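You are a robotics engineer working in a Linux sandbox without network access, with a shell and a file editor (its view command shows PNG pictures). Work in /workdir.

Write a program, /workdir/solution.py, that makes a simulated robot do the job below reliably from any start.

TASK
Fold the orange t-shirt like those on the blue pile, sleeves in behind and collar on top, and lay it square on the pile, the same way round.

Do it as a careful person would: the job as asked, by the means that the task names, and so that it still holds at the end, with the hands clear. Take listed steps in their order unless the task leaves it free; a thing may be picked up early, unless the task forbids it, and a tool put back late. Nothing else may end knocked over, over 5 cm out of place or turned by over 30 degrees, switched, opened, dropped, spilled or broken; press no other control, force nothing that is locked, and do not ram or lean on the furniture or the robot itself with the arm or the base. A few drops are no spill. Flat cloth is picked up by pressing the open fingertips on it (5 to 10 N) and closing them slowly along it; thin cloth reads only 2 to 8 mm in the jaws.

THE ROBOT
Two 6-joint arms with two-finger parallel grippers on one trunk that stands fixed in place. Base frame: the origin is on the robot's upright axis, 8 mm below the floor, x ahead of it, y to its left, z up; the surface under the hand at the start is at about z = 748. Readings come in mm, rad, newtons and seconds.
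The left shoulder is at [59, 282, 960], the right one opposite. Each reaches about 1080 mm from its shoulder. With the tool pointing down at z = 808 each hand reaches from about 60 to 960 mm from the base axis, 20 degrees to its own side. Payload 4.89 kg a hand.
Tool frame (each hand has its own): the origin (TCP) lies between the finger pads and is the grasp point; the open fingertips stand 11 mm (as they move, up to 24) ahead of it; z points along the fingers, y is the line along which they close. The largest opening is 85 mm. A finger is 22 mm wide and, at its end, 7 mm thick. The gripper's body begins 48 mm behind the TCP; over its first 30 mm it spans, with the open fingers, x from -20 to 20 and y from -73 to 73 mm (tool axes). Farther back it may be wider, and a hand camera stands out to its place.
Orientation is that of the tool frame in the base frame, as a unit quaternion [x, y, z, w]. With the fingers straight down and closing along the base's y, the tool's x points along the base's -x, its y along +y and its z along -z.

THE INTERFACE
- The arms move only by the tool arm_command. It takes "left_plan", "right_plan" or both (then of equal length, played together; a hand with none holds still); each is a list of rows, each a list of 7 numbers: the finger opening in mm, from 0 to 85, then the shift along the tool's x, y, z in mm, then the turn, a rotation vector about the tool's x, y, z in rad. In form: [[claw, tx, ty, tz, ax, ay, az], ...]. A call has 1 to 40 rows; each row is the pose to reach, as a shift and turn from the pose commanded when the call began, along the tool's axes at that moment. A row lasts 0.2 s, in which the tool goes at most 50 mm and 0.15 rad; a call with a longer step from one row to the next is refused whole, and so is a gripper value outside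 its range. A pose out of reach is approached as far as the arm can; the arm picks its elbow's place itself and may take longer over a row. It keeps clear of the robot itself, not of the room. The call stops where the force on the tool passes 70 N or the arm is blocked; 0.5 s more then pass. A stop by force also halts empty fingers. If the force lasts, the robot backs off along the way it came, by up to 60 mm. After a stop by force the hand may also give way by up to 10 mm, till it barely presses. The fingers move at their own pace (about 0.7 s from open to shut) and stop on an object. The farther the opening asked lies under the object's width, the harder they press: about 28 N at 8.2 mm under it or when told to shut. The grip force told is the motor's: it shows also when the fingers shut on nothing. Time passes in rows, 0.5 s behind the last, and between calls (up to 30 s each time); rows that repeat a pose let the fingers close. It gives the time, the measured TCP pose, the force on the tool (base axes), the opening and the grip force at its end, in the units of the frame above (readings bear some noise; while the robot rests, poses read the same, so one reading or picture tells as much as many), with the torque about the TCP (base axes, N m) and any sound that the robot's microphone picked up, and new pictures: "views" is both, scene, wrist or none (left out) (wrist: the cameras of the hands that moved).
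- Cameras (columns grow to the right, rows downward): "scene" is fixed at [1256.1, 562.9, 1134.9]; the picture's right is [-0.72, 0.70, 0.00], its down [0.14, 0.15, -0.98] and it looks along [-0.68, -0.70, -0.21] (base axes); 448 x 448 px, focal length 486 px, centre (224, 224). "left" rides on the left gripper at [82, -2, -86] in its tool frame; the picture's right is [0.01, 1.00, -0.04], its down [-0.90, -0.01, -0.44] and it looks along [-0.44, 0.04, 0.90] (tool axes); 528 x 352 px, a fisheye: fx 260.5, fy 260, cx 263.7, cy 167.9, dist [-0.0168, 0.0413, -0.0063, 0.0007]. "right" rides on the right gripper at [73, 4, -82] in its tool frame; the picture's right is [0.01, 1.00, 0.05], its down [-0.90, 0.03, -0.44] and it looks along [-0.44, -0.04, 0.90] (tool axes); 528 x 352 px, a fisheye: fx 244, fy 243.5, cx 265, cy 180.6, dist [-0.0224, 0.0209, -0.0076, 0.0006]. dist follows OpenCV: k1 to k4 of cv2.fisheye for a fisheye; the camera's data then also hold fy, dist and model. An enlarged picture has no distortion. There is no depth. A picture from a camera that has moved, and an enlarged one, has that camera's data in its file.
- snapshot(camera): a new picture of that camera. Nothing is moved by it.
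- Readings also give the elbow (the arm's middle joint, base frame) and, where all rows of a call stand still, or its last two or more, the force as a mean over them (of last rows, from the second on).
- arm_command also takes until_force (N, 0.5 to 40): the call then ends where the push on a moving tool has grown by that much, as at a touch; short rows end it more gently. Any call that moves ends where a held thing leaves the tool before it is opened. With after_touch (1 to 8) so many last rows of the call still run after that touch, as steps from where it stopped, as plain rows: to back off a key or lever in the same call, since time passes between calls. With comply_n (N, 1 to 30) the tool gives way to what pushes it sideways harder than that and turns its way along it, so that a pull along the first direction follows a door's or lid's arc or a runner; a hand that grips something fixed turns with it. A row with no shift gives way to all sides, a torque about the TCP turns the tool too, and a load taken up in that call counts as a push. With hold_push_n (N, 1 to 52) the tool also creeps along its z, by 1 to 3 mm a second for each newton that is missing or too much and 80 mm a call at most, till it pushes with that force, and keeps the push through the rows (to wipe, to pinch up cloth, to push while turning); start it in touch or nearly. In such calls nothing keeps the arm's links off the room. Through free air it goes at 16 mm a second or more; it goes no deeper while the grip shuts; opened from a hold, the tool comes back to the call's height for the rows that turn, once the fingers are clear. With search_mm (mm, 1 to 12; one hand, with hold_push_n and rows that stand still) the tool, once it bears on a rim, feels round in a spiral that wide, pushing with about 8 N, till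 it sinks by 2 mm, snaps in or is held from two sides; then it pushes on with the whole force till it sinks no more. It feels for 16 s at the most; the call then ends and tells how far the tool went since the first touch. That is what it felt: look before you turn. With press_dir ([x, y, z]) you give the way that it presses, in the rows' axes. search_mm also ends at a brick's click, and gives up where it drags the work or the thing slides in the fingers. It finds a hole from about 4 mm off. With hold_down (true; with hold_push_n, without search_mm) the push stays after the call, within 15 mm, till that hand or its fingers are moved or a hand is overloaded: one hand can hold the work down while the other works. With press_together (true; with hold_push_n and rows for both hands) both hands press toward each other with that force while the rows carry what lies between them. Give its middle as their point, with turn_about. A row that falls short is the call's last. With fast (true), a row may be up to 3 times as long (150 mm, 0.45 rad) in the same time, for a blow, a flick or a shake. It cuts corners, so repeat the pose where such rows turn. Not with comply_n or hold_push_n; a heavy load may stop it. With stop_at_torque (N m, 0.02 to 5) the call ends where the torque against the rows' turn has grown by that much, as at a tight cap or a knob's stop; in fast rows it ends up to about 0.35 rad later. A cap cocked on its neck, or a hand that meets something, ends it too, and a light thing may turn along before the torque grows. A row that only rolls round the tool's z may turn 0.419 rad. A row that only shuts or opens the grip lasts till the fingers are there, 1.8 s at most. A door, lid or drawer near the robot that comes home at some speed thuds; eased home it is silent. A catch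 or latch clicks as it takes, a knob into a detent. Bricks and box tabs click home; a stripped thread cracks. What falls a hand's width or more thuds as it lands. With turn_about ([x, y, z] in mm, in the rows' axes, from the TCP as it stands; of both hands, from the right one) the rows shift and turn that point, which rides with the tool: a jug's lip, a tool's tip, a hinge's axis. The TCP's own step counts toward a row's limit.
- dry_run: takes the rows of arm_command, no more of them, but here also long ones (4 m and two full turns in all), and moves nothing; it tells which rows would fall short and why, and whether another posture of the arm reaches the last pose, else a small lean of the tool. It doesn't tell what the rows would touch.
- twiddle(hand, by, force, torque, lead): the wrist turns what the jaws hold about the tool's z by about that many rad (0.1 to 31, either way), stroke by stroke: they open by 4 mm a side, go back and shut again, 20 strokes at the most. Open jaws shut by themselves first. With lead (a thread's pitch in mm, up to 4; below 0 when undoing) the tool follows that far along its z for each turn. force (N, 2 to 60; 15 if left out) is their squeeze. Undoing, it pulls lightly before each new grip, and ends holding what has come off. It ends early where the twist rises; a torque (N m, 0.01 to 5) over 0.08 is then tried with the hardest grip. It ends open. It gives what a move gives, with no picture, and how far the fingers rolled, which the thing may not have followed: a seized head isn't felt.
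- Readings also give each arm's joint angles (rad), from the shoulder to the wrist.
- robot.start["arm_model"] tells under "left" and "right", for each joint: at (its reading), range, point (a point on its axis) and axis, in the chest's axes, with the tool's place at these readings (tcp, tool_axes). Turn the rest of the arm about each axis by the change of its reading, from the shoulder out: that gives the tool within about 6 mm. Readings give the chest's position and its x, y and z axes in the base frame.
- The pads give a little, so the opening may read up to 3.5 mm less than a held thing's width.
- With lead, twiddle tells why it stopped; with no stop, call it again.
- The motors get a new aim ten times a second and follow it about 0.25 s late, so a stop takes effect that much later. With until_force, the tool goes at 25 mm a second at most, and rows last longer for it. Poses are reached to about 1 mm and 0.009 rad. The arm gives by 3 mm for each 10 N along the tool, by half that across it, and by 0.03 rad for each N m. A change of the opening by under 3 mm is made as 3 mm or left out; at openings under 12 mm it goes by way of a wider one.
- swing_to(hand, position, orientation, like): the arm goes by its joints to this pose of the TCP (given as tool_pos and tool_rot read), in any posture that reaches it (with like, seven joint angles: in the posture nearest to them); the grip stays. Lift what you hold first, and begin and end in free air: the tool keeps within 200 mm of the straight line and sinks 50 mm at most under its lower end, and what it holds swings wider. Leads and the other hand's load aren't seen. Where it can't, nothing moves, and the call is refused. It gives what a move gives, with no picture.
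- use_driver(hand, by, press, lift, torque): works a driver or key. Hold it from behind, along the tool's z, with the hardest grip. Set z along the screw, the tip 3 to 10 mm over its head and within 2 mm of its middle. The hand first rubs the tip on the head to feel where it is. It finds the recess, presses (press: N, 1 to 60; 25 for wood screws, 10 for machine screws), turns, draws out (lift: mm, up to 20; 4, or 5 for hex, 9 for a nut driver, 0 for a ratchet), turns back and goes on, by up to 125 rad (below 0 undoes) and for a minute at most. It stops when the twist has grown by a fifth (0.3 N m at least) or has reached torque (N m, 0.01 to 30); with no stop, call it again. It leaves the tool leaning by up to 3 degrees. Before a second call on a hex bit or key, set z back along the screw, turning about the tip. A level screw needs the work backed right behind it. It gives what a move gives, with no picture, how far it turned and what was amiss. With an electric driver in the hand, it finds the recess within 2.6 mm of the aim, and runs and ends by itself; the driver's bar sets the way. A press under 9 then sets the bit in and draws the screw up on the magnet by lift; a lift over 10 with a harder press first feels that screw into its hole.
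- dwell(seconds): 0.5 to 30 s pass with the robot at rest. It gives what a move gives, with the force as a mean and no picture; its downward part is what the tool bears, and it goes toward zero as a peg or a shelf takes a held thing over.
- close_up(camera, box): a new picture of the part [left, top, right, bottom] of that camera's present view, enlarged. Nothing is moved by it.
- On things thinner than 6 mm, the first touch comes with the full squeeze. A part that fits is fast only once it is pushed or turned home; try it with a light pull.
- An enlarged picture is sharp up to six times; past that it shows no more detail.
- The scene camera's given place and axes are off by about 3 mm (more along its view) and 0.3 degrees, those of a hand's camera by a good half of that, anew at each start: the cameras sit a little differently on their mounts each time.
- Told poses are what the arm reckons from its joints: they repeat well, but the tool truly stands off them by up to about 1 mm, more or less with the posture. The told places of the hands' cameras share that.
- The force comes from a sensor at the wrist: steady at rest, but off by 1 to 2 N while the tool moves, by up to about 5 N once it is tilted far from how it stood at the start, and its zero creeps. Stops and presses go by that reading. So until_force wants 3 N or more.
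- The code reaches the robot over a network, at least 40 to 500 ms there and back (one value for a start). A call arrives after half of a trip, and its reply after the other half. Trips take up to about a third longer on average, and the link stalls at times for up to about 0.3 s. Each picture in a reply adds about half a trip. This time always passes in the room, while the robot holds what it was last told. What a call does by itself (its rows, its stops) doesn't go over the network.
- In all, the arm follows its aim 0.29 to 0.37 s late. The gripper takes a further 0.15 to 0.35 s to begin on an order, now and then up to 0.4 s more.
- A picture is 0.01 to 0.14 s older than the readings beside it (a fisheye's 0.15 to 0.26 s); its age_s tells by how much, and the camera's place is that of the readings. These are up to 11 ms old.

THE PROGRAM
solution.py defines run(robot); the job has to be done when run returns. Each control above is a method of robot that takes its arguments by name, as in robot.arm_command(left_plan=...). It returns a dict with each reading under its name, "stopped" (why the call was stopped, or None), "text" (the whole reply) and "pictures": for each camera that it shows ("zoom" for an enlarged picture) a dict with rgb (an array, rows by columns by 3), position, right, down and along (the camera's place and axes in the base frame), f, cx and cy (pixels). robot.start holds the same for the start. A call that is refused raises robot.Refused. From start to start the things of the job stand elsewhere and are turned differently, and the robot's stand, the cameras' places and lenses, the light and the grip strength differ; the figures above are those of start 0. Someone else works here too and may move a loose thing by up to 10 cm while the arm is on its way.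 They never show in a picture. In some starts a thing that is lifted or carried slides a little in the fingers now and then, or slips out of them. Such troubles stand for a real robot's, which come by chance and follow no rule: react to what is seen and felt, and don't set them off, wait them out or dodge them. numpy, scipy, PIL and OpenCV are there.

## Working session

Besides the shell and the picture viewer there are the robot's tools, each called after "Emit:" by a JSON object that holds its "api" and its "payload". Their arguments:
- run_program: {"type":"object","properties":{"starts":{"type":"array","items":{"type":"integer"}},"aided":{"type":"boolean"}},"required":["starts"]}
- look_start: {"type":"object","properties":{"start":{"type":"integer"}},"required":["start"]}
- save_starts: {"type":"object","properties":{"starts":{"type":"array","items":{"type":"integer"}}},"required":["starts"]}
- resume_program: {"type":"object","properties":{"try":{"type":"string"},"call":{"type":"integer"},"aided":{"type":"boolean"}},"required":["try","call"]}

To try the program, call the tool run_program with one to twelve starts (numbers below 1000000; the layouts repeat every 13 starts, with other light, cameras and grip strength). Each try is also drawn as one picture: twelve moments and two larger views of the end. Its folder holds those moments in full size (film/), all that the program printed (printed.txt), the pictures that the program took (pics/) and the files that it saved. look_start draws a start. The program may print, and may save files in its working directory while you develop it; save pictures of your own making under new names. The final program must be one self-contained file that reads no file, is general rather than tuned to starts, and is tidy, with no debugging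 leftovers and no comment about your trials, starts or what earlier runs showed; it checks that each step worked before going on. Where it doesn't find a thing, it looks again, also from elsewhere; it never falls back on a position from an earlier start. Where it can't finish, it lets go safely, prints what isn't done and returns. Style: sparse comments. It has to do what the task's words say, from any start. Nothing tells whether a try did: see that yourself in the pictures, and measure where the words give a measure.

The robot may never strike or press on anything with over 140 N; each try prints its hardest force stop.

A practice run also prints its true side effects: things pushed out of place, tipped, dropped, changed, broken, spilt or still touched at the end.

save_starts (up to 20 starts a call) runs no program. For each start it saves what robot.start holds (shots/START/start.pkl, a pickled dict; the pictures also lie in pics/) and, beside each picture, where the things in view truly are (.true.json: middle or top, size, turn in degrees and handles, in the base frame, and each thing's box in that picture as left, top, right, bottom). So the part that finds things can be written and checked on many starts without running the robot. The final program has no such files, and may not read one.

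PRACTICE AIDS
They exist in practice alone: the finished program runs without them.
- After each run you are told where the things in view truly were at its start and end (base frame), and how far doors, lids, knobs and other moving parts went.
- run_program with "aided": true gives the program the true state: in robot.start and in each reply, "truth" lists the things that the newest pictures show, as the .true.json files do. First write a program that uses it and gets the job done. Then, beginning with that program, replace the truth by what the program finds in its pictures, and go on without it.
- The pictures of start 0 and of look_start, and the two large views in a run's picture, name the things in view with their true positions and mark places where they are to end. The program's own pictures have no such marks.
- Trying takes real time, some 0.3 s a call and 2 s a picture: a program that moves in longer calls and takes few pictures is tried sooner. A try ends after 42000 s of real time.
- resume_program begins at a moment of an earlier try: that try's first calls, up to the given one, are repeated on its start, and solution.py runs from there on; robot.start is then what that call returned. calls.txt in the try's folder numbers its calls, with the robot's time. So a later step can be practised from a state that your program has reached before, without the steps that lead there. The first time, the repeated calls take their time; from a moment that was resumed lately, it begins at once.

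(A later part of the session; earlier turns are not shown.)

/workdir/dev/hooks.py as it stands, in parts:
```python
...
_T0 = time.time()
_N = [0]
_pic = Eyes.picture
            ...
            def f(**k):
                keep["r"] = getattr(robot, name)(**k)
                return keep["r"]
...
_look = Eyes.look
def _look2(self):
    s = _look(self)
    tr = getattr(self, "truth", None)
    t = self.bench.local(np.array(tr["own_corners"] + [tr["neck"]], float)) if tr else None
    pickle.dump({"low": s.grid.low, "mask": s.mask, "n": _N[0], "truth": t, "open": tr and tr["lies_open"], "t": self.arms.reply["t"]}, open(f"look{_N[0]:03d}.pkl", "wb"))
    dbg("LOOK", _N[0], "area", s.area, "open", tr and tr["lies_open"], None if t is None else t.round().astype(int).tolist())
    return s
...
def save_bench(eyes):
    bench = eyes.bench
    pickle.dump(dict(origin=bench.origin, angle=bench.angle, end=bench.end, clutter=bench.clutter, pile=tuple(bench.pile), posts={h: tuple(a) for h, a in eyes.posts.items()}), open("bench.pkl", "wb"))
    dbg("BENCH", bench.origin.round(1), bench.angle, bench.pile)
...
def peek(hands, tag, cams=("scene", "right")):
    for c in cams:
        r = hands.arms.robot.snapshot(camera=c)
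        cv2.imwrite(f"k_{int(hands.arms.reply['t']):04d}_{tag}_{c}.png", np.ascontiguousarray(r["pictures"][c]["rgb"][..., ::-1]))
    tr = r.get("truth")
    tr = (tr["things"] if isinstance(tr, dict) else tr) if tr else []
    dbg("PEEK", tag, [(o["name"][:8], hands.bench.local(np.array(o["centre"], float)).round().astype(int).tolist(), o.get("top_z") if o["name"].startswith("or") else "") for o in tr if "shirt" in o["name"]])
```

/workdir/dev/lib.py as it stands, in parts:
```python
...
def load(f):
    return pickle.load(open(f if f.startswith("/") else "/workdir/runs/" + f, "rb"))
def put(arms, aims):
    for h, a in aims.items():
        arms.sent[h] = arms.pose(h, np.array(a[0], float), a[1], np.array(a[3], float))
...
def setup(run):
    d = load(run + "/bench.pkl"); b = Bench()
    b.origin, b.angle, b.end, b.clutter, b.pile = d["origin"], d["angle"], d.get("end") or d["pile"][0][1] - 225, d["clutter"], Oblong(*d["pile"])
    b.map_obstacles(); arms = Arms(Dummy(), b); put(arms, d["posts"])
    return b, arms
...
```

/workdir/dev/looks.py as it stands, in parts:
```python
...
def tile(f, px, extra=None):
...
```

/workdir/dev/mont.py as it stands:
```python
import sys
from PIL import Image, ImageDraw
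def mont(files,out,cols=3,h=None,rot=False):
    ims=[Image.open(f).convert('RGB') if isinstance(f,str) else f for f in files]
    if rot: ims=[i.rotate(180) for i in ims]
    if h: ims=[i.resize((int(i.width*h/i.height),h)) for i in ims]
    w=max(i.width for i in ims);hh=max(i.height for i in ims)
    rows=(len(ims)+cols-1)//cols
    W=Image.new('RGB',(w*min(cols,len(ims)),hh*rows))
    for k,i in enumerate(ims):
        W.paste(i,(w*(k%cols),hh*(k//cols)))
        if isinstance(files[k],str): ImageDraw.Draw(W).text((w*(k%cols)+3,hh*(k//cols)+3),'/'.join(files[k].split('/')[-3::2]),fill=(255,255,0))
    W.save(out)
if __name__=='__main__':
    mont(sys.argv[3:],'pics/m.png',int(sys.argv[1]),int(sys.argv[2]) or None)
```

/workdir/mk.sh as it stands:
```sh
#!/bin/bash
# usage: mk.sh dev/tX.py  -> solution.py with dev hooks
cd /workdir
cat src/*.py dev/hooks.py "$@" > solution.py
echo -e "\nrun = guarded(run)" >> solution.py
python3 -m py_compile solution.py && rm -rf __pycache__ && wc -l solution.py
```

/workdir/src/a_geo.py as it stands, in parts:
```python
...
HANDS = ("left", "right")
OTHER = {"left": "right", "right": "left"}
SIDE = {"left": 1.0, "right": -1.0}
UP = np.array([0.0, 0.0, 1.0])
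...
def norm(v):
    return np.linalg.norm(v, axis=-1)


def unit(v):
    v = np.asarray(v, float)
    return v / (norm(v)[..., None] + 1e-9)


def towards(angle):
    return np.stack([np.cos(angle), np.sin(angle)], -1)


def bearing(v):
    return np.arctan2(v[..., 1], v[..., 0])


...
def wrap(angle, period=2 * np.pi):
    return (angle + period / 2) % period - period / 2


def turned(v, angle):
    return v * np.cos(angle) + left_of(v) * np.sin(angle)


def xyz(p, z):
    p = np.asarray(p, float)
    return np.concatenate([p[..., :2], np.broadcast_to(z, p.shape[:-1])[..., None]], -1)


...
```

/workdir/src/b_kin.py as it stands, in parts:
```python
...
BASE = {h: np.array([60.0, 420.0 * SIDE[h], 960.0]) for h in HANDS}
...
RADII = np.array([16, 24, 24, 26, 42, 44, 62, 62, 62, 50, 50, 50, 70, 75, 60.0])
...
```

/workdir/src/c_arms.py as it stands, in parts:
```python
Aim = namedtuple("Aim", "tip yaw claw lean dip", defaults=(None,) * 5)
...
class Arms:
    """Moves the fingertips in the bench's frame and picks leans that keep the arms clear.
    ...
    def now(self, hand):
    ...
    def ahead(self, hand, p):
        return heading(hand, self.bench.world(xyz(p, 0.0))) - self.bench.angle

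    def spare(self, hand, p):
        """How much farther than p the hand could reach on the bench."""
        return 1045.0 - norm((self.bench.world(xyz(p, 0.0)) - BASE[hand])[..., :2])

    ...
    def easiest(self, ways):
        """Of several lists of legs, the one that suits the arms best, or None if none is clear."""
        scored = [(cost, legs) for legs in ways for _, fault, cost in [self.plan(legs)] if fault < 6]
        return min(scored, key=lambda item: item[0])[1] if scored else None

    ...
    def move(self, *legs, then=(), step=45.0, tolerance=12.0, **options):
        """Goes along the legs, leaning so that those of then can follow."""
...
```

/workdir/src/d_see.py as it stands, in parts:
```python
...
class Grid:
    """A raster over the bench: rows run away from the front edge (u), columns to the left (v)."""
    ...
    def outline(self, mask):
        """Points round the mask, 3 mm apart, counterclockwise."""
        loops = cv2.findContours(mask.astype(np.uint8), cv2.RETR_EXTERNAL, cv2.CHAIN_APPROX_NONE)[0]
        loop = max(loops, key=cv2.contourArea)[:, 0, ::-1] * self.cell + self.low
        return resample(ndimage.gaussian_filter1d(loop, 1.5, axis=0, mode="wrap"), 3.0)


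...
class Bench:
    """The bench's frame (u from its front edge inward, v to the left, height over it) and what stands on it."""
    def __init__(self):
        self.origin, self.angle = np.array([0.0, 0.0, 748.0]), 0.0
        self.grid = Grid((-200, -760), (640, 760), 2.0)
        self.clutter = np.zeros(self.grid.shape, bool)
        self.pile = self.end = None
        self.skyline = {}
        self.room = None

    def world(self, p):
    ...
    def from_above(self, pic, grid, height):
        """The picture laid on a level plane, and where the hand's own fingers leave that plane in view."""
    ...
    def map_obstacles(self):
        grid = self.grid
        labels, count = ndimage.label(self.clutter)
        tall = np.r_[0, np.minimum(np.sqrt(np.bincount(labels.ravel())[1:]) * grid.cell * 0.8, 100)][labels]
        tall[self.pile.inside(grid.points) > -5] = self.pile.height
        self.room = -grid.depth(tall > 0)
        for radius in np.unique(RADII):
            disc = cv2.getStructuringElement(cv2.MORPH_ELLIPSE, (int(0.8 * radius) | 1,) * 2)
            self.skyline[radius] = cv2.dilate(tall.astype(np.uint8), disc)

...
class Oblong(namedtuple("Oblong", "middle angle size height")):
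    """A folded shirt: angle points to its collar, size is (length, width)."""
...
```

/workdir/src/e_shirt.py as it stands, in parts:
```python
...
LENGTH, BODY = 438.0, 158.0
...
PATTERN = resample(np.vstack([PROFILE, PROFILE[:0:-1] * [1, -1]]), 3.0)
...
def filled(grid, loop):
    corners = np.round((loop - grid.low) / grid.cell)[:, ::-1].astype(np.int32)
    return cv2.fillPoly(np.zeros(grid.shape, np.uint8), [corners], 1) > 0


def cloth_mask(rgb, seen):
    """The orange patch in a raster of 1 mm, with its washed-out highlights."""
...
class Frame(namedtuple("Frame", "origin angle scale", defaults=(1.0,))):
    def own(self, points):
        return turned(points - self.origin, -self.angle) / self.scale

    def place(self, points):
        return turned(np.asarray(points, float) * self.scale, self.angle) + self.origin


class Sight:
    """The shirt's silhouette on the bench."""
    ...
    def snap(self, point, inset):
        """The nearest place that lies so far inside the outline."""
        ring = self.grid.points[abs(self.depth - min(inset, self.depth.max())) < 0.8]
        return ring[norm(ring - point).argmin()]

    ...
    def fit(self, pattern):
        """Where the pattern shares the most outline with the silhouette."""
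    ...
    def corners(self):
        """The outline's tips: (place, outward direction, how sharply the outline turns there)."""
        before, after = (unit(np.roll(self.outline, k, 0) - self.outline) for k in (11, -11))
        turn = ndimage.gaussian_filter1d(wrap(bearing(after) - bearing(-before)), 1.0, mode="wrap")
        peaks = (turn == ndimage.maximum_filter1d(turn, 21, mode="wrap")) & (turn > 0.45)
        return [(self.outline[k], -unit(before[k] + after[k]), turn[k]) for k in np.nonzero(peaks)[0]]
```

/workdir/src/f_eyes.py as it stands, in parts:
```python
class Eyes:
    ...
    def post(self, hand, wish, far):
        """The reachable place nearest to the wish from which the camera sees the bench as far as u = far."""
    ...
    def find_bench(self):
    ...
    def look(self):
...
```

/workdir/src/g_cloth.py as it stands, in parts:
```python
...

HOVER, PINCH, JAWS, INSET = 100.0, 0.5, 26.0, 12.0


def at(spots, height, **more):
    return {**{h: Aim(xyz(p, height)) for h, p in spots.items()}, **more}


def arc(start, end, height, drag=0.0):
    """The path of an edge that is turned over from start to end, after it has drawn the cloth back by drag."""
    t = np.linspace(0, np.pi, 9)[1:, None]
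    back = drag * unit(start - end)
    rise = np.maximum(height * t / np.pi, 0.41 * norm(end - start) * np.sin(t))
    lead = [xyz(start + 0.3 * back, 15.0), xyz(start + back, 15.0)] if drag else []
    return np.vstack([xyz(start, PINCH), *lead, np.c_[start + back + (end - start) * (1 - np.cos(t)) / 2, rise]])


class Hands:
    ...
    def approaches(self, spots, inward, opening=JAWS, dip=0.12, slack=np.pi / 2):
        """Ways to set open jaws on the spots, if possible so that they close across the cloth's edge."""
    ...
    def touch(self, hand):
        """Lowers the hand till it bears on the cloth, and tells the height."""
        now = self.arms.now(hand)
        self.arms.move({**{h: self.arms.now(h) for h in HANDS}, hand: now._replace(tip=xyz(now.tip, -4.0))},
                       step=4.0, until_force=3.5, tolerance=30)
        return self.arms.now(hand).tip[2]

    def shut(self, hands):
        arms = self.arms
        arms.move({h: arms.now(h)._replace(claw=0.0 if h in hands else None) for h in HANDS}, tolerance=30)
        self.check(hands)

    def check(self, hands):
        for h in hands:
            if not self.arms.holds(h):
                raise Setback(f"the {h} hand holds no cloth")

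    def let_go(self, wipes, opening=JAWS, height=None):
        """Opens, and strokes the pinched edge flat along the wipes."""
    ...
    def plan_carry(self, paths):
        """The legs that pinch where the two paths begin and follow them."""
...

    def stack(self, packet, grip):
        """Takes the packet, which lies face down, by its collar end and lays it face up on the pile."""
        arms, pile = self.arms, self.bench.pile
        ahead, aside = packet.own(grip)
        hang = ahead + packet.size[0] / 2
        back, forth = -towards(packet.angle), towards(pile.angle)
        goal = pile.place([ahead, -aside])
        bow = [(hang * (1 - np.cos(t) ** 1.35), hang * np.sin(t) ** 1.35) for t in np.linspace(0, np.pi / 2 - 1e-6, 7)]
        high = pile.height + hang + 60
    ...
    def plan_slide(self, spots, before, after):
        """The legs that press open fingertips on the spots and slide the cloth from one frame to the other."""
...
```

View /workdir/pics/m.png

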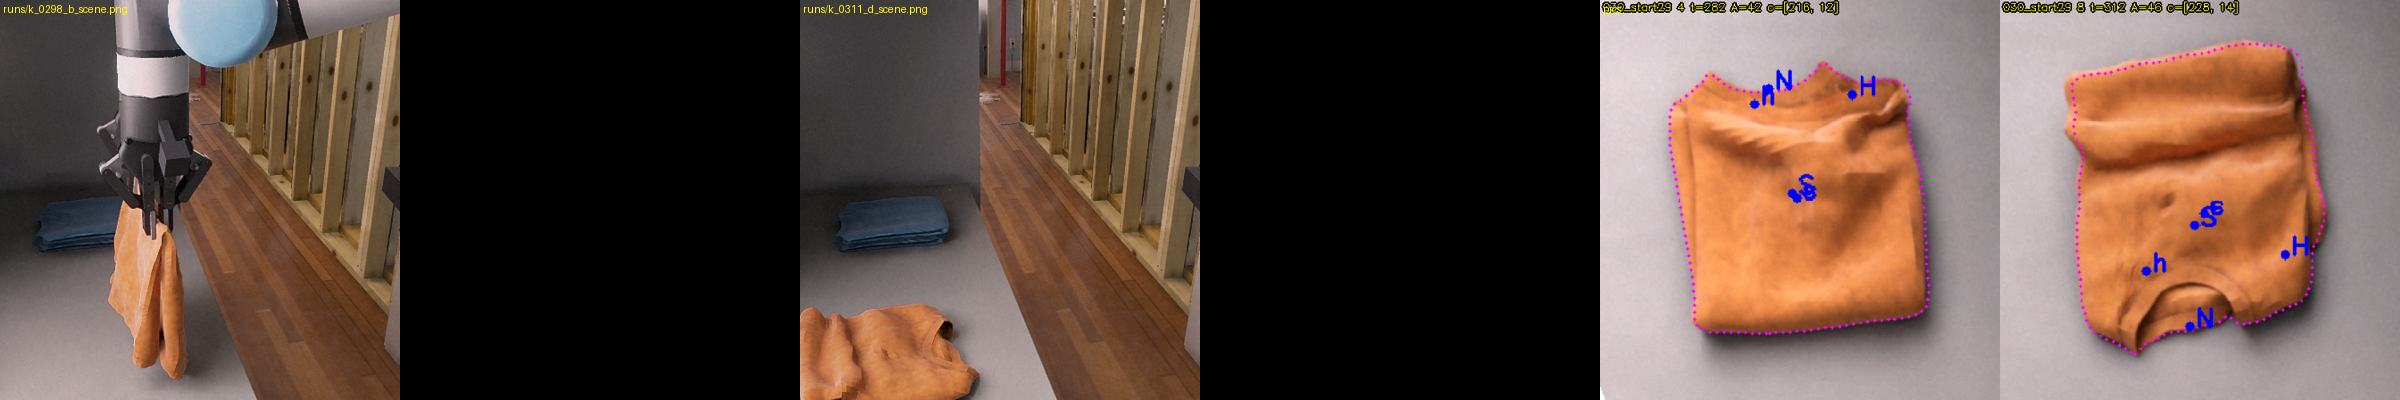

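```bash
cd /workdir
ls runs | head -60 | tr '\n' ' '; echo; ls runs/00[5678]_start*/ | grep -v "^$" | tr '\n' ' ' | cut -c1-1500; echo; cat dev/top.py dev/looks.py
```

```text
002_start1 003_start3 005_start16 005_start29 005_start3 006_start29 007_start29 008_start29 009_start29 010_start29 011_start29 012_start29 013_start16 013_start3 013_start42 014_start16 014_start3 015_start0 015_start1 015_start10 015_start11 015_start12 015_start2 015_start4 015_start5 015_start6 015_start7 015_start8 015_start9 016_start1 017_start0 017_start1 017_start8 017_start9 018_start29 019_start29 020_start29 021_start29 022_start29 023_start29 024_start29 025_start29 026_start29 027_start29 028_start29 029_start29 030_start29 
runs/005_start16/: calls.txt film film.png pics printed.txt s001_hang_right.pkl s002_hang_scene.pkl s003_line_left.pkl s004_line_right.pkl s005_linez_right.pkl s006_hang_right.pkl s007_hang_scene.pkl s008_line2_left.pkl s009_line2_right.pkl s010_line2z_right.pkl solution.py runs/005_start29/: calls.txt film film.png pics printed.txt s001_one_right.pkl s002_taut_scene.pkl s003_taut_left.pkl s004_taut_right.pkl s005_laid_left.pkl s006_laid_right.pkl s007_laidz_right.pkl solution.py runs/005_start3/: calls.txt film film.png pics printed.txt s001_hang_right.pkl s002_pregrasp_right.pkl s003_hang2_left.pkl s004_hang2z_left.pkl s005_hang2_scene.pkl s006_hang2_right.pkl s007_pregrasp_left.pkl s008_taut_scene.pkl s009_taut_left.pkl s010_taut_right.pkl s011_laid_left.pkl s012_laid_right.pkl s013_laidz_right.pkl solution.py runs/006_start29/: calls.txt film film.png pics printed.txt s001_first_right.pkl s002_firstz_right.pkl s003_taut_scene.pkl s004_taut_left.pkl s005_taut_right.pkl s006_laid_right.pkl s007_laidz_right.pkl solution.py runs/007_start29/: calls.txt film film.png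 pics printed.txt s001_mid_right.pkl s002_mid_right.pkl s003_mid_right.pkl s004_after_right.pkl s005_afterz_right.pkl solution.py runs/008_start29/: calls.txt film film.png pics printed.txt s001_taut_scene.pkl s002_taut_left.pkl s003_laidz_right.pkl s004_hem_right.pkl s005_neck_right.pkl solution.py 

import sys,glob,pickle
sys.path.insert(0,'/workdir/dev')
from base import *
from PIL import Image, ImageDraw
from mont import mont
# usage: top.py cols px zt pattern...
def topview(d,zt,px,span=600,c=None):
    sh=None
    if d.get('truth'):
        th=d['truth']['things'] if isinstance(d['truth'],dict) else d['truth']
        sh=[o for o in th if o['name'].startswith('orange')]
        sh=sh[0] if sh else None
    if c is None: c=sh['centre']
    g=(np.arange(px)-px/2)*span/px
    X,Y=np.meshgrid(c[0]-g,c[1]-g,indexing='ij')
    uv=project(d['pic'],np.stack([X,Y,X*0+zt],-1)).astype(np.float32)
    im=cv2.remap(d['pic']['rgb'],uv[...,0],uv[...,1],cv2.INTER_CUBIC)
    if sh:
        for k,p in enumerate(sh['own_corners']+[sh['neck']]):
            q=on_plane(d['pic'],project(d['pic'],p),zt)
            u=(int(px/2-(q[1]-c[1])*px/span),int(px/2-(q[0]-c[0])*px/span))
            cv2.circle(im,u,3,(0,0,255),-1);cv2.putText(im,'HhSsN'[k],(u[0]+4,u[1]),0,0.45,(0,0,255),1)
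    return Image.fromarray(im)
if __name__=='__main__':
    ims=[]
    for pat in sys.argv[4:]:
        for f in sorted(glob.glob('/workdir/runs/'+pat+'.pkl')):
            d=pickle.load(open(f,'rb'))
            im=topview(d,float(sys.argv[3]),int(sys.argv[2]))
            ImageDraw.Draw(im).text((3,3),f[14:-4],fill=(255,255,0),stroke_width=1,stroke_fill=(0,0,0));ims.append(im)
    mont(ims,'/workdir/pics/m.png',int(sys.argv[1]))
# usage: looks.py cols px 'runpat' [first last]  -> pics/m.png  (each look: picture, outline, fit, truth, marks)
exec(open("/workdir/dev/lib.py").read())
import os
def get(f):
    L = pickle.load(open(f, "rb")); d = os.path.dirname(f)
    grid = Grid(L["low"], L["low"] + np.array(L["mask"].shape) - 0.5, 1.0)
    return L, Sight(grid, L["mask"]), [load(glob.glob(f"{d}/p{L['n'] - k:03d}_*")[0]) for k in (0, 1, 2)]
def tile(f, px, extra=None):
    L, s, ds = get(f)
    b = Bench(); b.origin, b.angle = ds[0]["origin"], ds[0]["angle"]
    c = (s.outline.max(0) + s.outline.min(0)) / 2; r = max(np.ptp(s.outline, axis=0).max() / 2 + 30, 170)
    g = Grid(c - r, c + r, 1.0)
    rgb, seen = b.from_above(ds[0]["pic"], g, 5.0)
    rgb = np.where(seen[..., None], rgb, b.from_above(ds[2]["pic"], g, 5.0)[0])
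    items = [(s.outline[::2], (255, 0, 255), 1)]
    label = f"{f.split('/')[-2]} {L['n']} t={L['t']:.0f} A={s.area / 1000:.0f} c={c.round().astype(int).tolist()}"
    m = f.replace("look", "mark")
    if extra:
        it, tx = extra(L, s, f); items += it; label += "\n" + tx
    elif os.path.exists(m):
        it, tx = pickle.load(open(m, "rb")); items += it; label += "\n" + tx
    if L["truth"] is not None: items.append((L["truth"], (0, 0, 255), 4, "HhSsN"))
    return draw(rgb, g, items, label, px)
if __name__ == "__main__":
    fs = []
    sl = slice(*[None if a == "-" else int(a) for a in sys.argv[4:6]]) if len(sys.argv) > 4 else slice(None)
    for pat in sys.argv[3].split(","):
        for d in sorted(glob.glob("/workdir/runs/" + pat), key=lambda d: int(d.split("start")[-1])):
            fs += sorted(glob.glob(d + "/look*.pkl"))[sl]
    mont([tile(f, int(sys.argv[2])) for f in fs], "/workdir/pics/m.png", int(sys.argv[1]))
```

```bash
cd /workdir && python3 dev/top.py 6 380 752 '006_start29/s002*' '005_start29/s007*' '005_start3/s013*' '006_start29/s007*' '007_start29/s005*' '008_start29/s003*'
```

```text
(no output)
```

View /workdir/pics/m.png

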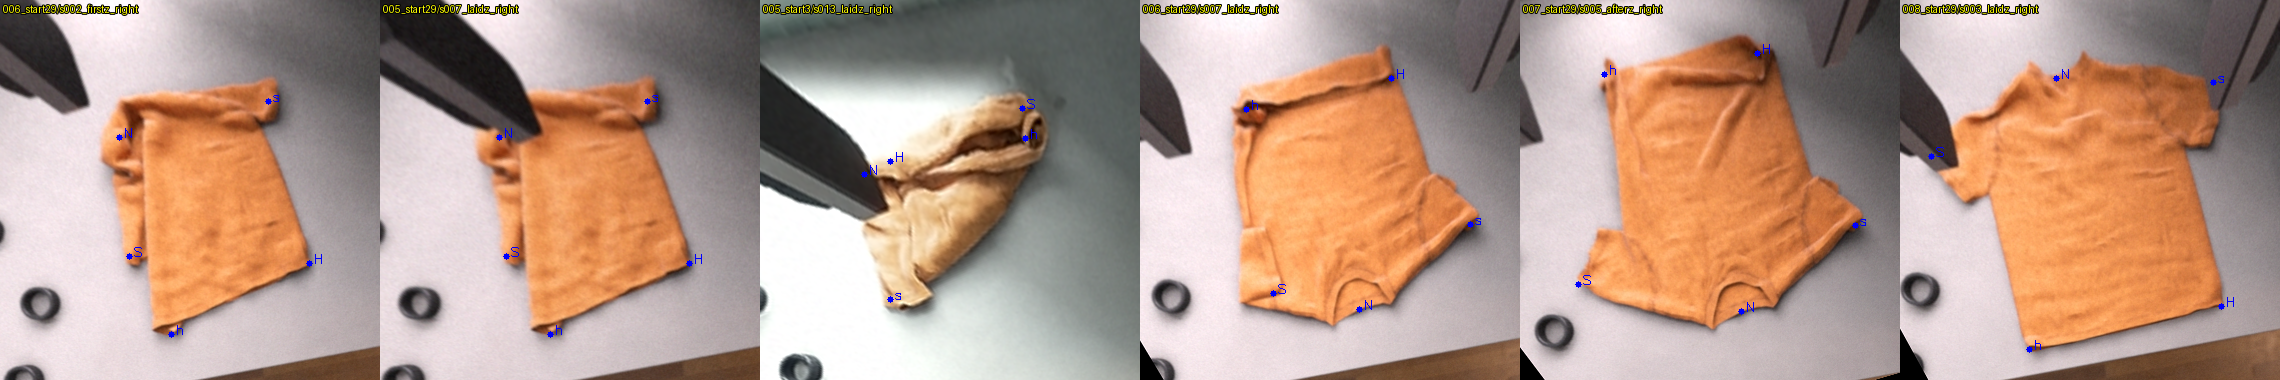

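```bash
cd /workdir && ls runs/01[3-7]*/look* runs/01[3-7]*/bench.pkl 2>/dev/null | tr '\n' ' '; cat > /tmp/a.py <<'E'
import sys; sys.argv=['x']
src=open('/workdir/dev/looks.py').read().split('if __name__')[0]; exec(src)
def ex(L,s,f):
    c=s.corners(); o=s.outline; d=norm(o[:,None]-o); i,j=np.unravel_index(d.argmax(),d.shape)
    return [(np.array([x[0] for x in c]),(0,255,0),4,[f"{x[2]:.1f}" for x in c]),(o[[i,j]],(255,0,0),6)], f"{d.max():.0f} {np.degrees(bearing(o[i]-o[j])):.0f}"
fs=sorted(glob.glob('/workdir/runs/01[3-7]*/look*.pkl'))[:6]
mont([tile(f,330,ex) for f in fs],'/workdir/pics/m.png',6)
E
python3 /tmp/a.py
```

```text
runs/017_start0/bench.pkl runs/017_start1/bench.pkl runs/017_start8/bench.pkl Traceback (most recent call last):
  File "/tmp/a.py", line 7, in <module>
    mont([tile(f,330,ex) for f in fs],'/workdir/pics/m.png',6)
    ~~~~^^^^^^^^^^^^^^^^^^^^^^^^^^^^^^^^^^^^^^^^^^^^^^^^^^^^^^
  File "/workdir/dev/mont.py", line 7, in mont
    w=max(i.width for i in ims);hh=max(i.height for i in ims)
ValueError: max() iterable argument is empty
```

```bash
cd /workdir && cat >> dev/lib.py <<'E'
BASES = {0:(-691,487,-524,-336),1:(-843,-9,-289,-641),2:(-319,479,-744,-245),3:(-437,466,-587,-360),4:(-573,465,-489,-370),5:(-664,445,-448,-367),6:(-567,316,-450,-516),7:(-485,435,-577,-400),8:(-455,503,-605,-323),9:(-331,359,-749,-370),10:(-679,418,-512,-405),11:(-538,545,-479,-293),12:(-644,523,-502,-305)}
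class Mock(Dummy):
    def arm_command(s, **k):
        r = dict(s.arms.reply, stopped=None, text=""); s.rows = getattr(s, "rows", 0) + 3 + max(len(k.get(h + "_plan", [])) for h in HANDS)
        for h in HANDS:
            p, q = s.arms.sent[h]
            if h + "_plan" in k:
                row = k[h + "_plan"][-1]; p, q = p + q.apply(row[1:4]), q * Rot.from_rotvec(row[4:]); r[h + "_opening"] = max(row[0], 3)
            r[h + "_tool_pos"], r[h + "_tool_rot"], r[h + "_ft_force"] = p, q.as_quat(), [0, 0, 0]
        return r
def mock(n):
    fs = [f for f in sorted(glob.glob("/workdir/runs/*/bench.pkl")) if int(f.split("start")[1].split("/")[0]) % 13 == n]
    if fs: b, _ = setup(fs[-1].split("/")[-2])
    else:
        l, r = np.array(BASES[n], float).reshape(2, 2); b = Bench(); b.angle = np.pi / 2 - bearing(l - r)
        b.origin = xyz(BASE["left"][:2] - turned(l, b.angle), 748.0); b.pile = Oblong(np.array([195., -380]), 0.0, np.array([221., 183]), 40.0); b.end = -605.
        b.clutter = (norm(b.grid.points - [90, 370]) < 28) | (norm(b.grid.points - [210, 340]) < 28) | (norm(b.grid.points - [210, 520]) < 90); b.map_obstacles()
    robot = Mock(); arms = robot.arms = Arms(robot, b); eyes = Eyes(robot, arms, b)
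    eyes.posts = {h: eyes.post(h, np.array([40.0, 150 * SIDE[h], 530.0]), 560) for h in HANDS}; put(arms, eyes.posts)
    return b, arms, eyes
def synth(loop):
    g = Grid((-10, -450), (610, 450), 1.0); return Sight(g, filled(g, loop) & (g.points[..., 0] > 6))
E
cat > /tmp/a.py <<'E'
exec(open('/workdir/dev/lib.py').read())
import time
half=92
def side_paths(fr, s):
    return [arc(fr.place([a, s*b]), fr.place([a, s*(2*half+14-b)]), z) for a,b,z in ((-135,215,20),(-416,146,11))]
for n in (1,2,9,0,3,6):
    b,arms,eyes=mock(n); hands=Hands(arms,b); t=time.time()
    for s in (1,-1):
        out=[]
        for ang in (0,):
            for u in (25,-25):
                row=""
                for v in (-90,-45,0,45,90):
                    row+= "o" if hands.plan_carry(side_paths(Frame(np.array([u,v]),np.pi+ang),s)) else "."
                out.append(row)
        print(n, "robot's right" if s>0 else "robot's left ", out, round(time.time()-t), b.pile.middle.round())
E
python3 /tmp/a.py
```

```text
1 robot's right ['.oooo', 'ooooo'] 3 [ 192. -366.]
1 robot's left  ['ooo..', 'oooo.'] 5 [ 192. -366.]
2 robot's right ['ooooo', 'ooooo'] 3 [ 195. -380.]
2 robot's left  ['ooooo', 'ooooo'] 6 [ 195. -380.]
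9 robot's right ['ooooo', 'ooooo'] 3 [ 195. -380.]
9 robot's left  ['oo...', 'ooo..'] 5 [ 195. -380.]
0 robot's right ['.....', '...oo'] 1 [ 195. -348.]
0 robot's left  ['oo...', 'oooo.'] 3 [ 195. -348.]
3 robot's right ['...oo', 'ooooo'] 3 [ 193. -400.]
3 robot's left  ['ooooo', 'ooooo'] 6 [ 193. -400.]
6 robot's right ['ooooo', 'ooooo'] 4 [ 195. -380.]
6 robot's left  ['ooooo', 'ooooo'] 7 [ 195. -380.]
```

```bash
cd /workdir && python3 - <<'E'
s=open('src/g_cloth.py').read()
i=s.index("    def stack(")
s=s[:i]+'''    def plan_slide(self, spots, before, after, opening=JAWS):
        """Ways to press open fingertips on the spots and slide the cloth from one frame to the other."""
        turn = after.angle - before.angle
        frames = [Frame(before.origin + k * (after.origin - before.origin), before.angle + k * turn)
                  for k in np.linspace(0, 1, 2 + int(abs(turn) / 0.25))[1:]]
        across = {h: towards(self.arms.ahead(h, p) + (np.pi - turn) / 2) for h, p in spots.items()}
        return [down + [{**{h: Aim(xyz(f.place(before.own(p)), PINCH), down[0][h].yaw + f.angle - before.angle)
                            for h, p in spots.items()}, "step": 18} for f in frames]
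                for down in self.approaches(spots, across, opening, dip=0.0)]

    def slide(self, legs, thickness=0.0):
        arms = self.arms
        hands = [h for h in HANDS if h in legs[1]]
        arms.move(legs[0], raised(legs[1], thickness), then=legs[2:])
        heights = {h: self.touch(h) - 2.0 for h in hands}
        arms.move(*({**leg, **{h: leg[h]._replace(tip=xyz(leg[h].tip, heights[h])) for h in hands}} for leg in legs[2:]),
                  {h: Aim(xyz(legs[-1][h].tip, HOVER + 20)) for h in hands})

    def abreast(self, u, height, width, **more):
        """Both hands astride the lane; u may differ between them."""
        u = np.broadcast_to(u, 2)
        half = np.sqrt(width ** 2 - (u[0] - u[1]) ** 2) / 2
        return at({h: [u[k], self.bench.lane + SIDE[h] * half] for k, h in enumerate(HANDS)}, height, **more)

    def plan_hold(self, grips, inward):
        """The legs that pinch the two grips and hang the shirt up by them."""
        line = grips["left"] - grips["right"]
        turn = wrap(np.pi / 2 - bearing(line))
        top = self.abreast(40.0, HANG, max(norm(line) - 30, 150.0), step=36)
        return self.arms.easiest([down + [{**top, **{h: top[h]._replace(yaw=down[0][h].yaw + turn) for h in HANDS}}]
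                                  for down in self.approaches(grips, inward)])

    def hold_up(self, legs):
        """Lifts the shirt and draws it taut between the hands; tells how far apart they are then."""
        arms = self.arms
        arms.move(*legs[:3], then=legs[3:])
        self.shut(HANDS)
        arms.move(*legs[3:])
        self.check(HANDS)
        taut = self.abreast(40.0, HANG, 500.0, step=5)
        arms.move({**taut, **{h: taut[h]._replace(lean=arms.now(h).lean) for h in HANDS}}, until_force=4.0, tolerance=40)
        self.check(HANDS)
        return norm(arms.now("left").tip - arms.now("right").tip) - 14

    def lay_out(self, width, goal):
        """Draws the hanging shirt over the bench's edge, which smooths it, till the hands are at u = goal."""
        arms, lane = self.arms, self.bench.lane
        us = np.arange(goal, 100.0, -5.0)
        far = np.array([us[np.argmax(arms.spare(h, np.c_[us, 0 * us + lane + SIDE[h] * width / 2]) > 22)] for h in HANDS])
        far = np.minimum(far, far.min() + np.clip(2 * (goal - far.min() - 140), 0, 0.4 * width))
        arms.move(self.abreast(-80.0, HANG - 60, width), self.abreast(-80.0, 100.0, width),
                  self.abreast(50.0, 40.0, width, step=30), self.abreast(far.min() - 20, 30.0, width, step=30),
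                  self.abreast(far, 12.0, width, step=20))
        self.check(HANDS)
        long = HANDS[int(arms.spare("right", [goal, lane]) > arms.spare("left", [goal, lane]))]
        rest, overhangs = goal - far.mean(), goal - far.mean() > 150
        wipe = np.array([16.0, 0.0])
        self.let_go({h: wipe for h in ([long] if overhangs else HANDS)})
        if rest > 30:
            spot = np.array([far.mean() - 45, lane])
            idle = {} if overhangs else {OTHER[long]: arms.rest(OTHER[long])}
            arms.move({long: Aim(xyz(spot, HOVER), arms.ahead(long, spot), 50.0), **idle}, at({long: spot}, 30.0))
            height = self.touch(long) - 2.0
            arms.move({long: arms.now(long)._replace(tip=xyz(spot, height))})
            if overhangs:
                self.let_go({OTHER[long]: wipe})
            arms.move({**at({long: spot + [rest, 0]}, height, step=20)}, at({long: spot + [rest, 0]}, HOVER))
'''
s=s.replace('''HOVER, PINCH, JAWS, INSET = 100.0, 0.5, 26.0, 12.0
''','''HOVER, HANG, PINCH, JAWS, INSET = 100.0, 480.0, 0.5, 26.0, 12.0
''').replace('''def arc(start''','''def raised(leg, by):
    return {k: aim._replace(tip=aim.tip + by * UP) if k in HANDS else aim for k, aim in leg.items()}


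def arc(start''').replace("xyz(now.tip, -4.0)","xyz(now.tip, -4.0 - now.claw / 8)")
open('src/g_cloth.py','w').write(s)
s=open('src/d_see.py').read()
s=s.replace('''        self.room = None
''','''        self.room, self.lane = None, 0.0
''').replace('''        for radius in np.unique(RADII):''','''        u, v = grid.points[:, 0, 0], grid.points[0, :, 1]
        self.lane = v[(np.minimum(self.room[(u > 0) & (u < 420)].min(0), 280) - 0.1 * abs(v)).argmax()]
        for radius in np.unique(RADII):''')
open('src/d_see.py','w').write(s)
s=open('src/e_shirt.py').read()
s+='''
    def tips(self):
        """The two ends of the silhouette, the one farther from the bench's edge first."""
        apart = norm(self.outline[:, None] - self.outline)
        ends = self.outline[list(np.unravel_index(apart.argmax(), apart.shape))]
        return ends[np.argsort(-ends[:, 0])]
'''
open('src/e_shirt.py','w').write(s)
s=open('dev/hooks.py').read()
s+='''
def mark(text, *items):
    dbg("MARK", text)
    f = f"mark{_L[0]:03d}.pkl"
    import os
    old = pickle.load(open(f, "rb")) if os.path.exists(f) else ([], "")
    pickle.dump((old[0] + [(np.array(p), c, r) for p, c, r in items], (old[1] + " " + text).strip()), open(f, "wb"))
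'''
s=s.replace("_N = [0]","_N = [0]; _L = [0]").replace("    s = _look(self)\n","    s = _look(self); _L[0] = _N[0]\n")
open('dev/hooks.py','w').write(s)
E
cat > dev/t8.py <<'E'

def hold(hands, s, pts, inward, tag):
    pts = sorted(pts, key=lambda p: -p[1])
    grips = {h: s.snap(p, INSET) for h, p in zip(HANDS, pts)}
    inward = {h: unit(s.middle - grips[h]) if inward is None else inward for h in HANDS}
    mark(tag, (list(grips.values()), (255, 0, 0), 5))
    width = hands.hold_up(hands.plan_hold(grips, inward)); dbg("width", round(width)); peek(hands, tag, ("scene",))
    hands.lay_out(width, 450.0)

def turn_heap(hands, s, swap):
    arms, bench = hands.arms, hands.bench
    tips = s.tips()
    turn = wrap(np.pi / 2 - bearing(tips[0] - tips[1]) + (0 if swap else np.pi))
    h = max(HANDS, key=lambda h: arms.spare(h, s.middle))
    mark(f"turn {turn:.1f}", (tips, (255, 0, 0), 5))
    hands.slide(arms.easiest(hands.plan_slide({h: s.middle}, Frame(s.middle, 0.0), Frame(np.array([140.0, bench.lane]), turn), 85.0)), 50.0)

def run(robot):
    import os
    bench = Bench(); arms = Arms(robot, bench); eyes = Eyes(robot, arms, bench); hands = Hands(arms, bench)
    eyes.find_bench(); save_bench(eyes)
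    swap = int(robot.start["left_tool_pos"][2] * 10) % 2
    turn_heap(hands, eyes.look(), swap)
    s = eyes.look(); hold(hands, s, s.tips(), None, "tips")
    for k in range(2):
        s = eyes.look(); fr = s.fit(PATTERN); mark("", (fr.place(PATTERN), (0, 255, 0), 1))
        if k == 1: break
        hem = np.cos(fr.angle) > 0
        hold(hands, s, fr.place([[-LENGTH, BODY], [-LENGTH, -BODY]] if hem else [[-45, 125], [-45, -125]]), towards(fr.angle) * (1 if hem else -1), "hem" if hem else "sh")
E
cat > /tmp/a.py <<'E'
exec(open('/workdir/dev/lib.py').read()); exec(open('/workdir/dev/t8.py').read())
def mark(*a): pass
dbg=peek=mark
b0,_=setup("017_start8")
ds=[load(f) for f in sorted(glob.glob('/workdir/runs/017_start8/p0*'))]; print([f[-14:] for f in sorted(glob.glob('/workdir/runs/017_start8/p0*'))])
g=Grid((-10,-400),(610,400),1.0); rgb,seen=b0.from_above(ds[-1]['pic'],g,10.0); heap=Sight(g,cloth_mask(rgb,seen&(g.points[...,0]>6)))
print(heap.tips(), heap.middle,[(c[0].round(),round(c[2],1)) for c in heap.corners()])
Hands.touch=lambda s,h: 3.0
for n in range(13):
    b,arms,eyes=mock(n); hands=Hands(arms,b); out=[n,b.lane]
    def T(f):
        put(arms,eyes.posts); arms.claw=dict.fromkeys(HANDS,85.)
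        try: f(); out.append("ok")
        except Exception as e:
            import traceback; out.append(str(e)[-12:]+str([t.lineno for t in traceback.extract_tb(e.__traceback__)[2:]]))
    T(lambda: turn_heap(hands,heap,1))
    def f(w):
        legs=hands.plan_hold({h:np.array([40.,146*SIDE[h]]) for h in HANDS},{h:np.array([1.,0]) for h in HANDS})
        arms.move(*legs[:3],then=legs[3:]); hands.shut(HANDS); arms.move(*legs[3:]); hands.lay_out(w,450.)
    T(lambda:f(290)); T(lambda:f(240)); T(lambda:f(380))
    print(out)
E
python3 /tmp/a.py
```

```text
['/p001_left.pkl', 'p002_right.pkl', '/p003_left.pkl', 'p004_right.pkl', '/p005_left.pkl', 'p006_right.pkl', 'p007_right.pkl', 'p008_right.pkl', '/p009_left.pkl', 'p010_right.pkl']
[[ 227.67678005 -130.87693277]
 [ 182.57295621  136.64256805]] [174.91156463   0.65306122] [(array([ 76., -51.]), np.float64(0.7)), (array([ 147., -107.]), np.float64(0.9)), (array([ 231., -130.]), np.float64(1.2)), (array([267.,  64.]), np.float64(0.6)), (array([180., 136.]), np.float64(1.5)), (array([79., 69.]), np.float64(1.0))]
[0, np.float64(32.0), 'ok', 'ok', 'ok', 'ok']
[1, np.float64(10.0), 'ok', 'ok', 'ok', 'ok']
[2, np.float64(0.0), 'ok', 'ok', 'ok', 'ok']
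[3, np.float64(-2.0), 'ok', 'ok', 'ok', 'ok']
[4, np.float64(0.0), 'ok', 'ok', 'ok', 'ok']
[5, np.float64(0.0), 'ok', 'ok', 'ok', 'ok']
[6, np.float64(0.0), 'ok', 'ok', 'ok', 'ok']
[7, np.float64(0.0), 'ok', 'ok', 'ok', 'ok']
[8, np.float64(54.0), 'ok', 'ok', 'ok', 'ok']
[9, np.float64(0.0), 'ok', 'ok', 'ok', 'ok']
[10, np.float64(0.0), 'ok', 'ok', 'ok', 'ok']
[11, np.float64(0.0), 'ok', 'ok', 'ok', 'ok']
[12, np.float64(0.0), 'ok', 'ok', 'ok', 'ok']
```

```bash
cd /workdir && ./mk.sh dev/t8.py && python3 -c "
import pickle
for n in [0,1,2,3,4,5,6,7,8,9,10,11,12,13,16,19,29,32]: print(n, int(pickle.load(open(f'shots/{n}/start.pkl','rb'))['left_tool_pos'][2]*10)%2, end=' | ')
"
```

```text
1076 solution.py
0 1 | 1 0 | 2 1 | 3 0 | 4 0 | 5 0 | 6 1 | 7 1 | 8 0 | 9 1 | 10 1 | 11 1 | 12 1 | 13 0 | 16 0 | 19 1 | 29 1 | 32 1 | 
```

Emit:
{"api": "run_program", "payload": {"starts": [0,1,2,3,4,6,7,8,9,10], "aided": true}}

```text
start 0: the program ran to its end; ended at 183 s after 74 calls; force stops 0; side effects: none; picture: runs/031_start0/film.png
truly, at the start (base frame, mm): orange t-shirt middle [906.0, -282.0, 774.0], its own corners (two of the hem, then the upper outer ends) [[920.0, -295.0, 749.0], [911.0, -229.0, 749.0], [904.0, -187.0, 753.0], [938.0, -375.0, 749.0]], the middle of its top edge [950.0, -176.0, 749.0], 24% lying open; shade ring middle [767.0, 145.0, 757.0], turned 34.0 degrees; enamel shade middle [840.0, 265.0, 761.0], turned -52.0 degrees; shade ring middle [874.0, 114.0, 757.0], turned -17.0 degrees; enamel shade middle [890.0, 436.0, 761.0], turned -10.0 degrees; shade ring middle [999.0, 124.0, 757.0], turned -46.0 degrees; folded blue t-shirt middle [751.0, -605.0, 779.0], turned -101.0 degrees
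truly, at the end (base frame, mm): orange t-shirt middle [883.0, -282.0, 751.0], its own corners (two of the hem, then the upper outer ends) [[1108.0, -154.0, 774.0], [1090.0, -459.0, 757.0], [741.0, -504.0, 751.0], [798.0, -45.0, 762.0]], the middle of its top edge [681.0, -265.0, 750.0], 97% lying open

start 1: the program ran to its end; ended at 189 s after 78 calls; force stops 0; side effects: none; picture: runs/031_start1/film.png
truly, at the start (base frame, mm): orange t-shirt middle [824.0, -247.0, 760.0], its own corners (two of the hem, then the upper outer ends) [[830.0, -265.0, 736.0], [852.0, -202.0, 736.0], [864.0, -162.0, 740.0], [811.0, -345.0, 736.0]], the middle of its top edge [910.0, -172.0, 736.0], 24% lying open; folded blue t-shirt middle [591.0, -539.0, 766.0], turned -130.0 degrees; folded blue t-shirt middle [594.0, -552.0, 745.0], turned -133.0 degrees
truly, at the end (base frame, mm): orange t-shirt middle [839.0, -282.0, 739.0], its own corners (two of the hem, then the upper outer ends) [[963.0, -529.0, 748.0], [1091.0, -287.0, 738.0], [858.0, -31.0, 746.0], [700.0, -296.0, 752.0]], the middle of its top edge [652.0, -184.0, 738.0], 88% lying open

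start 2: the program ran to its end; ended at 183 s after 74 calls; force stops 0; side effects: none; picture: runs/031_start2/film.png
truly, at the start (base frame, mm): orange t-shirt middle [771.0, 229.0, 768.0], its own corners (two of the hem, then the upper outer ends) [[789.0, 233.0, 744.0], [730.0, 263.0, 744.0], [692.0, 282.0, 748.0], [866.0, 203.0, 743.0]], the middle of its top edge [708.0, 326.0, 744.0], 24% lying open; shade ring middle [449.0, 487.0, 751.0], turned 21.0 degrees; shade ring middle [575.0, 554.0, 751.0], turned 86.0 degrees; enamel shade middle [468.0, 665.0, 756.0], turned 78.0 degrees; shade ring middle [629.0, 621.0, 751.0], turned 16.0 degrees; enamel shade middle [348.0, 791.0, 756.0], turned -4.0 degrees
truly, at the end (base frame, mm): orange t-shirt middle [776.0, 315.0, 746.0], its own corners (two of the hem, then the upper outer ends) [[956.0, 505.0, 753.0], [1018.0, 220.0, 750.0], [723.0, 67.0, 753.0], [629.0, 392.0, 756.0]], the middle of its top edge [580.0, 261.0, 744.0], 91% lying open

start 3: the program ran to its end; ended at 155 s after 74 calls; force stops 0; side effects: none; picture: runs/031_start3/film.png
truly, at the start (base frame, mm): orange t-shirt middle [759.0, 43.0, 773.0], its own corners (two of the hem, then the upper outer ends) [[778.0, 43.0, 748.0], [728.0, 87.0, 748.0], [695.0, 114.0, 752.0], [845.0, -5.0, 748.0]], the middle of its top edge [722.0, 152.0, 748.0], 24% lying open; shade ring middle [687.0, 388.0, 756.0], turned -22.0 degrees; shade ring middle [565.0, 413.0, 756.0], turned 20.0 degrees; folded blue t-shirt middle [845.0, -293.0, 778.0], turned -78.0 degrees; folded blue t-shirt middle [857.0, -299.0, 757.0], turned -81.0 degrees
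truly, at the end (base frame, mm): orange t-shirt middle [791.0, 84.0, 752.0], its own corners (two of the hem, then the upper outer ends) [[1047.0, 10.0, 749.0], [980.0, 222.0, 749.0], [643.0, 283.0, 756.0], [706.0, -101.0, 752.0]], the middle of its top edge [590.0, 31.0, 757.0], 87% lying open

start 4: the program ran to its end; ended at 168 s after 74 calls; force stops 0; side effects: none; picture: runs/031_start4/film.png
truly, at the start (base frame, mm): orange t-shirt middle [850.0, -173.0, 771.0], its own corners (two of the hem, then the upper outer ends) [[869.0, -177.0, 747.0], [829.0, -124.0, 747.0], [803.0, -90.0, 751.0], [924.0, -239.0, 746.0]], the middle of its top edge [838.0, -58.0, 747.0], 24% lying open; shade ring middle [703.0, 231.0, 754.0], turned 40.0 degrees; shade ring middle [776.0, 200.0, 754.0], turned -41.0 degrees; folded blue t-shirt middle [742.0, -498.0, 777.0], turned -95.0 degrees; folded blue t-shirt middle [752.0, -506.0, 755.0], turned -97.0 degrees; enamel shade middle [780.0, 347.0, 758.0], turned 40.0 degrees; shade ring middle [888.0, 196.0, 754.0], turned -14.0 degrees
truly, at the end (base frame, mm): orange t-shirt middle [809.0, -127.0, 749.0], its own corners (two of the hem, then the upper outer ends) [[1017.0, -295.0, 747.0], [1047.0, -37.0, 750.0], [719.0, 91.0, 763.0], [674.0, -336.0, 750.0]], the middle of its top edge [601.0, -98.0, 751.0], 91% lying open

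start 6: the program ran to its end; ended at 116 s after 52 calls; force stops 0; side effects: none; picture: runs/031_start6/film.png
truly, at the start (base frame, mm): orange t-shirt middle [749.0, 13.0, 767.0], its own corners (two of the hem, then the upper outer ends) [[763.0, 0.0, 743.0], [752.0, 66.0, 743.0], [744.0, 107.0, 747.0], [785.0, -79.0, 742.0]], the middle of its top edge [789.0, 120.0, 743.0], 24% lying open; folded blue t-shirt middle [714.0, -375.0, 773.0], turned -98.0 degrees; folded blue t-shirt middle [724.0, -384.0, 751.0], turned -100.0 degrees; shade ring middle [713.0, 406.0, 750.0], turned 23.0 degrees
truly, at the end (base frame, mm): orange t-shirt middle [879.0, -26.0, 745.0], its own corners (two of the hem, then the upper outer ends) [[807.0, 219.0, 743.0], [621.0, -2.0, 754.0], [824.0, -274.0, 747.0], [1020.0, 101.0, 755.0]], the middle of its top edge [982.0, -146.0, 766.0], 84% lying open
EXC TypeError 'NoneType' object is not subscriptable ['run:1074', 'hold:1052', 'hold_up:921']

start 7: the program ran to its end; ended at 145 s after 56 calls; force stops 0; side effects: none; picture: runs/031_start7/film.png
truly, at the start (base frame, mm): orange t-shirt middle [786.0, 75.0, 775.0], its own corners (two of the hem, then the upper outer ends) [[804.0, 70.0, 750.0], [767.0, 125.0, 750.0], [742.0, 159.0, 754.0], [857.0, 6.0, 750.0]], the middle of its top edge [778.0, 190.0, 750.0], 24% lying open; shade ring middle [721.0, 385.0, 758.0], turned 4.0 degrees; shade ring middle [641.0, 442.0, 758.0], turned -38.0 degrees; shade ring middle [827.0, 419.0, 758.0], turned 1.0 degrees; enamel shade middle [697.0, 543.0, 762.0], turned 50.0 degrees; folded blue t-shirt middle [834.0, -314.0, 780.0], turned -82.0 degrees
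truly, at the end (base frame, mm): orange t-shirt middle [910.0, 71.0, 753.0], its own corners (two of the hem, then the upper outer ends) [[769.0, 274.0, 751.0], [664.0, 13.0, 762.0], [899.0, -177.0, 760.0], [990.0, 231.0, 753.0]], the middle of its top edge [1029.0, -14.0, 756.0], 82% lying open
EXC TypeError 'NoneType' object is not subscriptable ['run:1074', 'hold:1052', 'hold_up:921']

start 8: the program ran to its end; ended at 187 s after 74 calls; force stops 0; side effects: none; picture: runs/031_start8/film.png
truly, at the start (base frame, mm): orange t-shirt middle [782.0, -23.0, 759.0], its own corners (two of the hem, then the upper outer ends) [[798.0, -33.0, 734.0], [774.0, 30.0, 735.0], [758.0, 69.0, 739.0], [835.0, -106.0, 734.0]], the middle of its top edge [800.0, 90.0, 735.0], 24% lying open; shade ring middle [622.0, 357.0, 742.0], turned 18.0 degrees; shade ring middle [708.0, 350.0, 742.0], turned -30.0 degrees; enamel shade middle [617.0, 502.0, 746.0], turned 47.0 degrees; shade ring middle [804.0, 399.0, 742.0], turned -23.0 degrees; folded blue t-shirt middle [866.0, -331.0, 764.0], turned -78.0 degrees; folded blue t-shirt middle [878.0, -336.0, 743.0], turned -81.0 degrees; enamel shade middle [618.0, 684.0, 746.0], turned -31.0 degrees; light bar middle [780.0, 670.0, 772.0], turned -74.0 degrees
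truly, at the end (base frame, mm): orange t-shirt middle [827.0, 42.0, 737.0], its own corners (two of the hem, then the upper outer ends) [[1076.0, -61.0, 735.0], [1025.0, 220.0, 735.0], [671.0, 165.0, 746.0], [768.0, -183.0, 740.0]], the middle of its top edge [615.0, 6.0, 735.0], 89% lying open

start 9: the program ran to its end; ended at 62 s after 29 calls; force stops 0; side effects: none; picture: runs/031_start9/film.png
truly, at the start (base frame, mm): orange t-shirt middle [767.0, 367.0, 761.0], its own corners (two of the hem, then the upper outer ends) [[786.0, 367.0, 736.0], [734.0, 408.0, 736.0], [700.0, 434.0, 740.0], [856.0, 323.0, 736.0]], the middle of its top edge [725.0, 474.0, 736.0], 24% lying open; shade ring middle [439.0, 594.0, 744.0], turned -26.0 degrees; shade ring middle [506.0, 643.0, 744.0], turned 59.0 degrees; enamel shade middle [376.0, 749.0, 748.0], turned 24.0 degrees; shade ring middle [564.0, 694.0, 744.0], turned 1.0 degrees; folded blue t-shirt middle [900.0, 49.0, 766.0], turned -58.0 degrees
truly, at the end (base frame, mm): orange t-shirt middle [767.0, 367.0, 761.0], its own corners (two of the hem, then the upper outer ends) [[786.0, 367.0, 736.0], [734.0, 408.0, 736.0], [700.0, 434.0, 740.0], [856.0, 323.0, 736.0]], the middle of its top edge [725.0, 474.0, 736.0], 24% lying open
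EXC TypeError 'NoneType' object is not subscriptable ['run:1068', 'turn_heap:1061', 'slide:898']

start 10: the program ran to its end; ended at 156 s after 62 calls; force stops 0; side effects: child tee is still touched; picture: runs/031_start10/film.png
truly, at the start (base frame, mm): orange t-shirt middle [835.0, -235.0, 774.0], its own corners (two of the hem, then the upper outer ends) [[853.0, -242.0, 750.0], [819.0, -184.0, 750.0], [797.0, -148.0, 754.0], [902.0, -308.0, 749.0]], the middle of its top edge [834.0, -120.0, 750.0], 24% lying open; shade ring middle [776.0, 228.0, 757.0], turned -3.0 degrees; shade ring middle [865.0, 158.0, 757.0], turned -7.0 degrees; folded blue t-shirt middle [763.0, -537.0, 780.0], turned -100.0 degrees; folded blue t-shirt middle [772.0, -547.0, 758.0], turned -103.0 degrees; enamel shade middle [858.0, 334.0, 762.0], turned -4.0 degrees
truly, at the end (base frame, mm): orange t-shirt middle [722.0, 2.0, 725.0], its own corners (two of the hem, then the upper outer ends) [[974.0, -25.0, 764.0], [721.0, 31.0, 770.0], [633.0, 2.0, 585.0], [652.0, 60.0, 742.0]], the middle of its top edge [667.0, -31.0, 610.0], 26% lying open; shade ring middle [865.0, 158.0, 757.0], turned -7.0 degrees; shade ring middle [1015.0, 188.0, 757.0], turned -68.0 degrees; folded blue t-shirt middle [763.0, -537.0, 780.0], turned -100.0 degrees; folded blue t-shirt middle [772.0, -547.0, 758.0], turned -103.0 degrees; shade ring middle [776.0, 228.0, 757.0], turned -3.0 degrees; enamel shade middle [858.0, 334.0, 762.0], turned -4.0 degrees
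EXC Setback the right hand holds no cloth ['run:1074', 'hold:1053', 'lay_out:939', 'check:851']
```

```bash
cd /workdir && python3 dev/looks.py 9 270 '031_start[0-8],031_start10' 1 -
```

```text
(no output)
```

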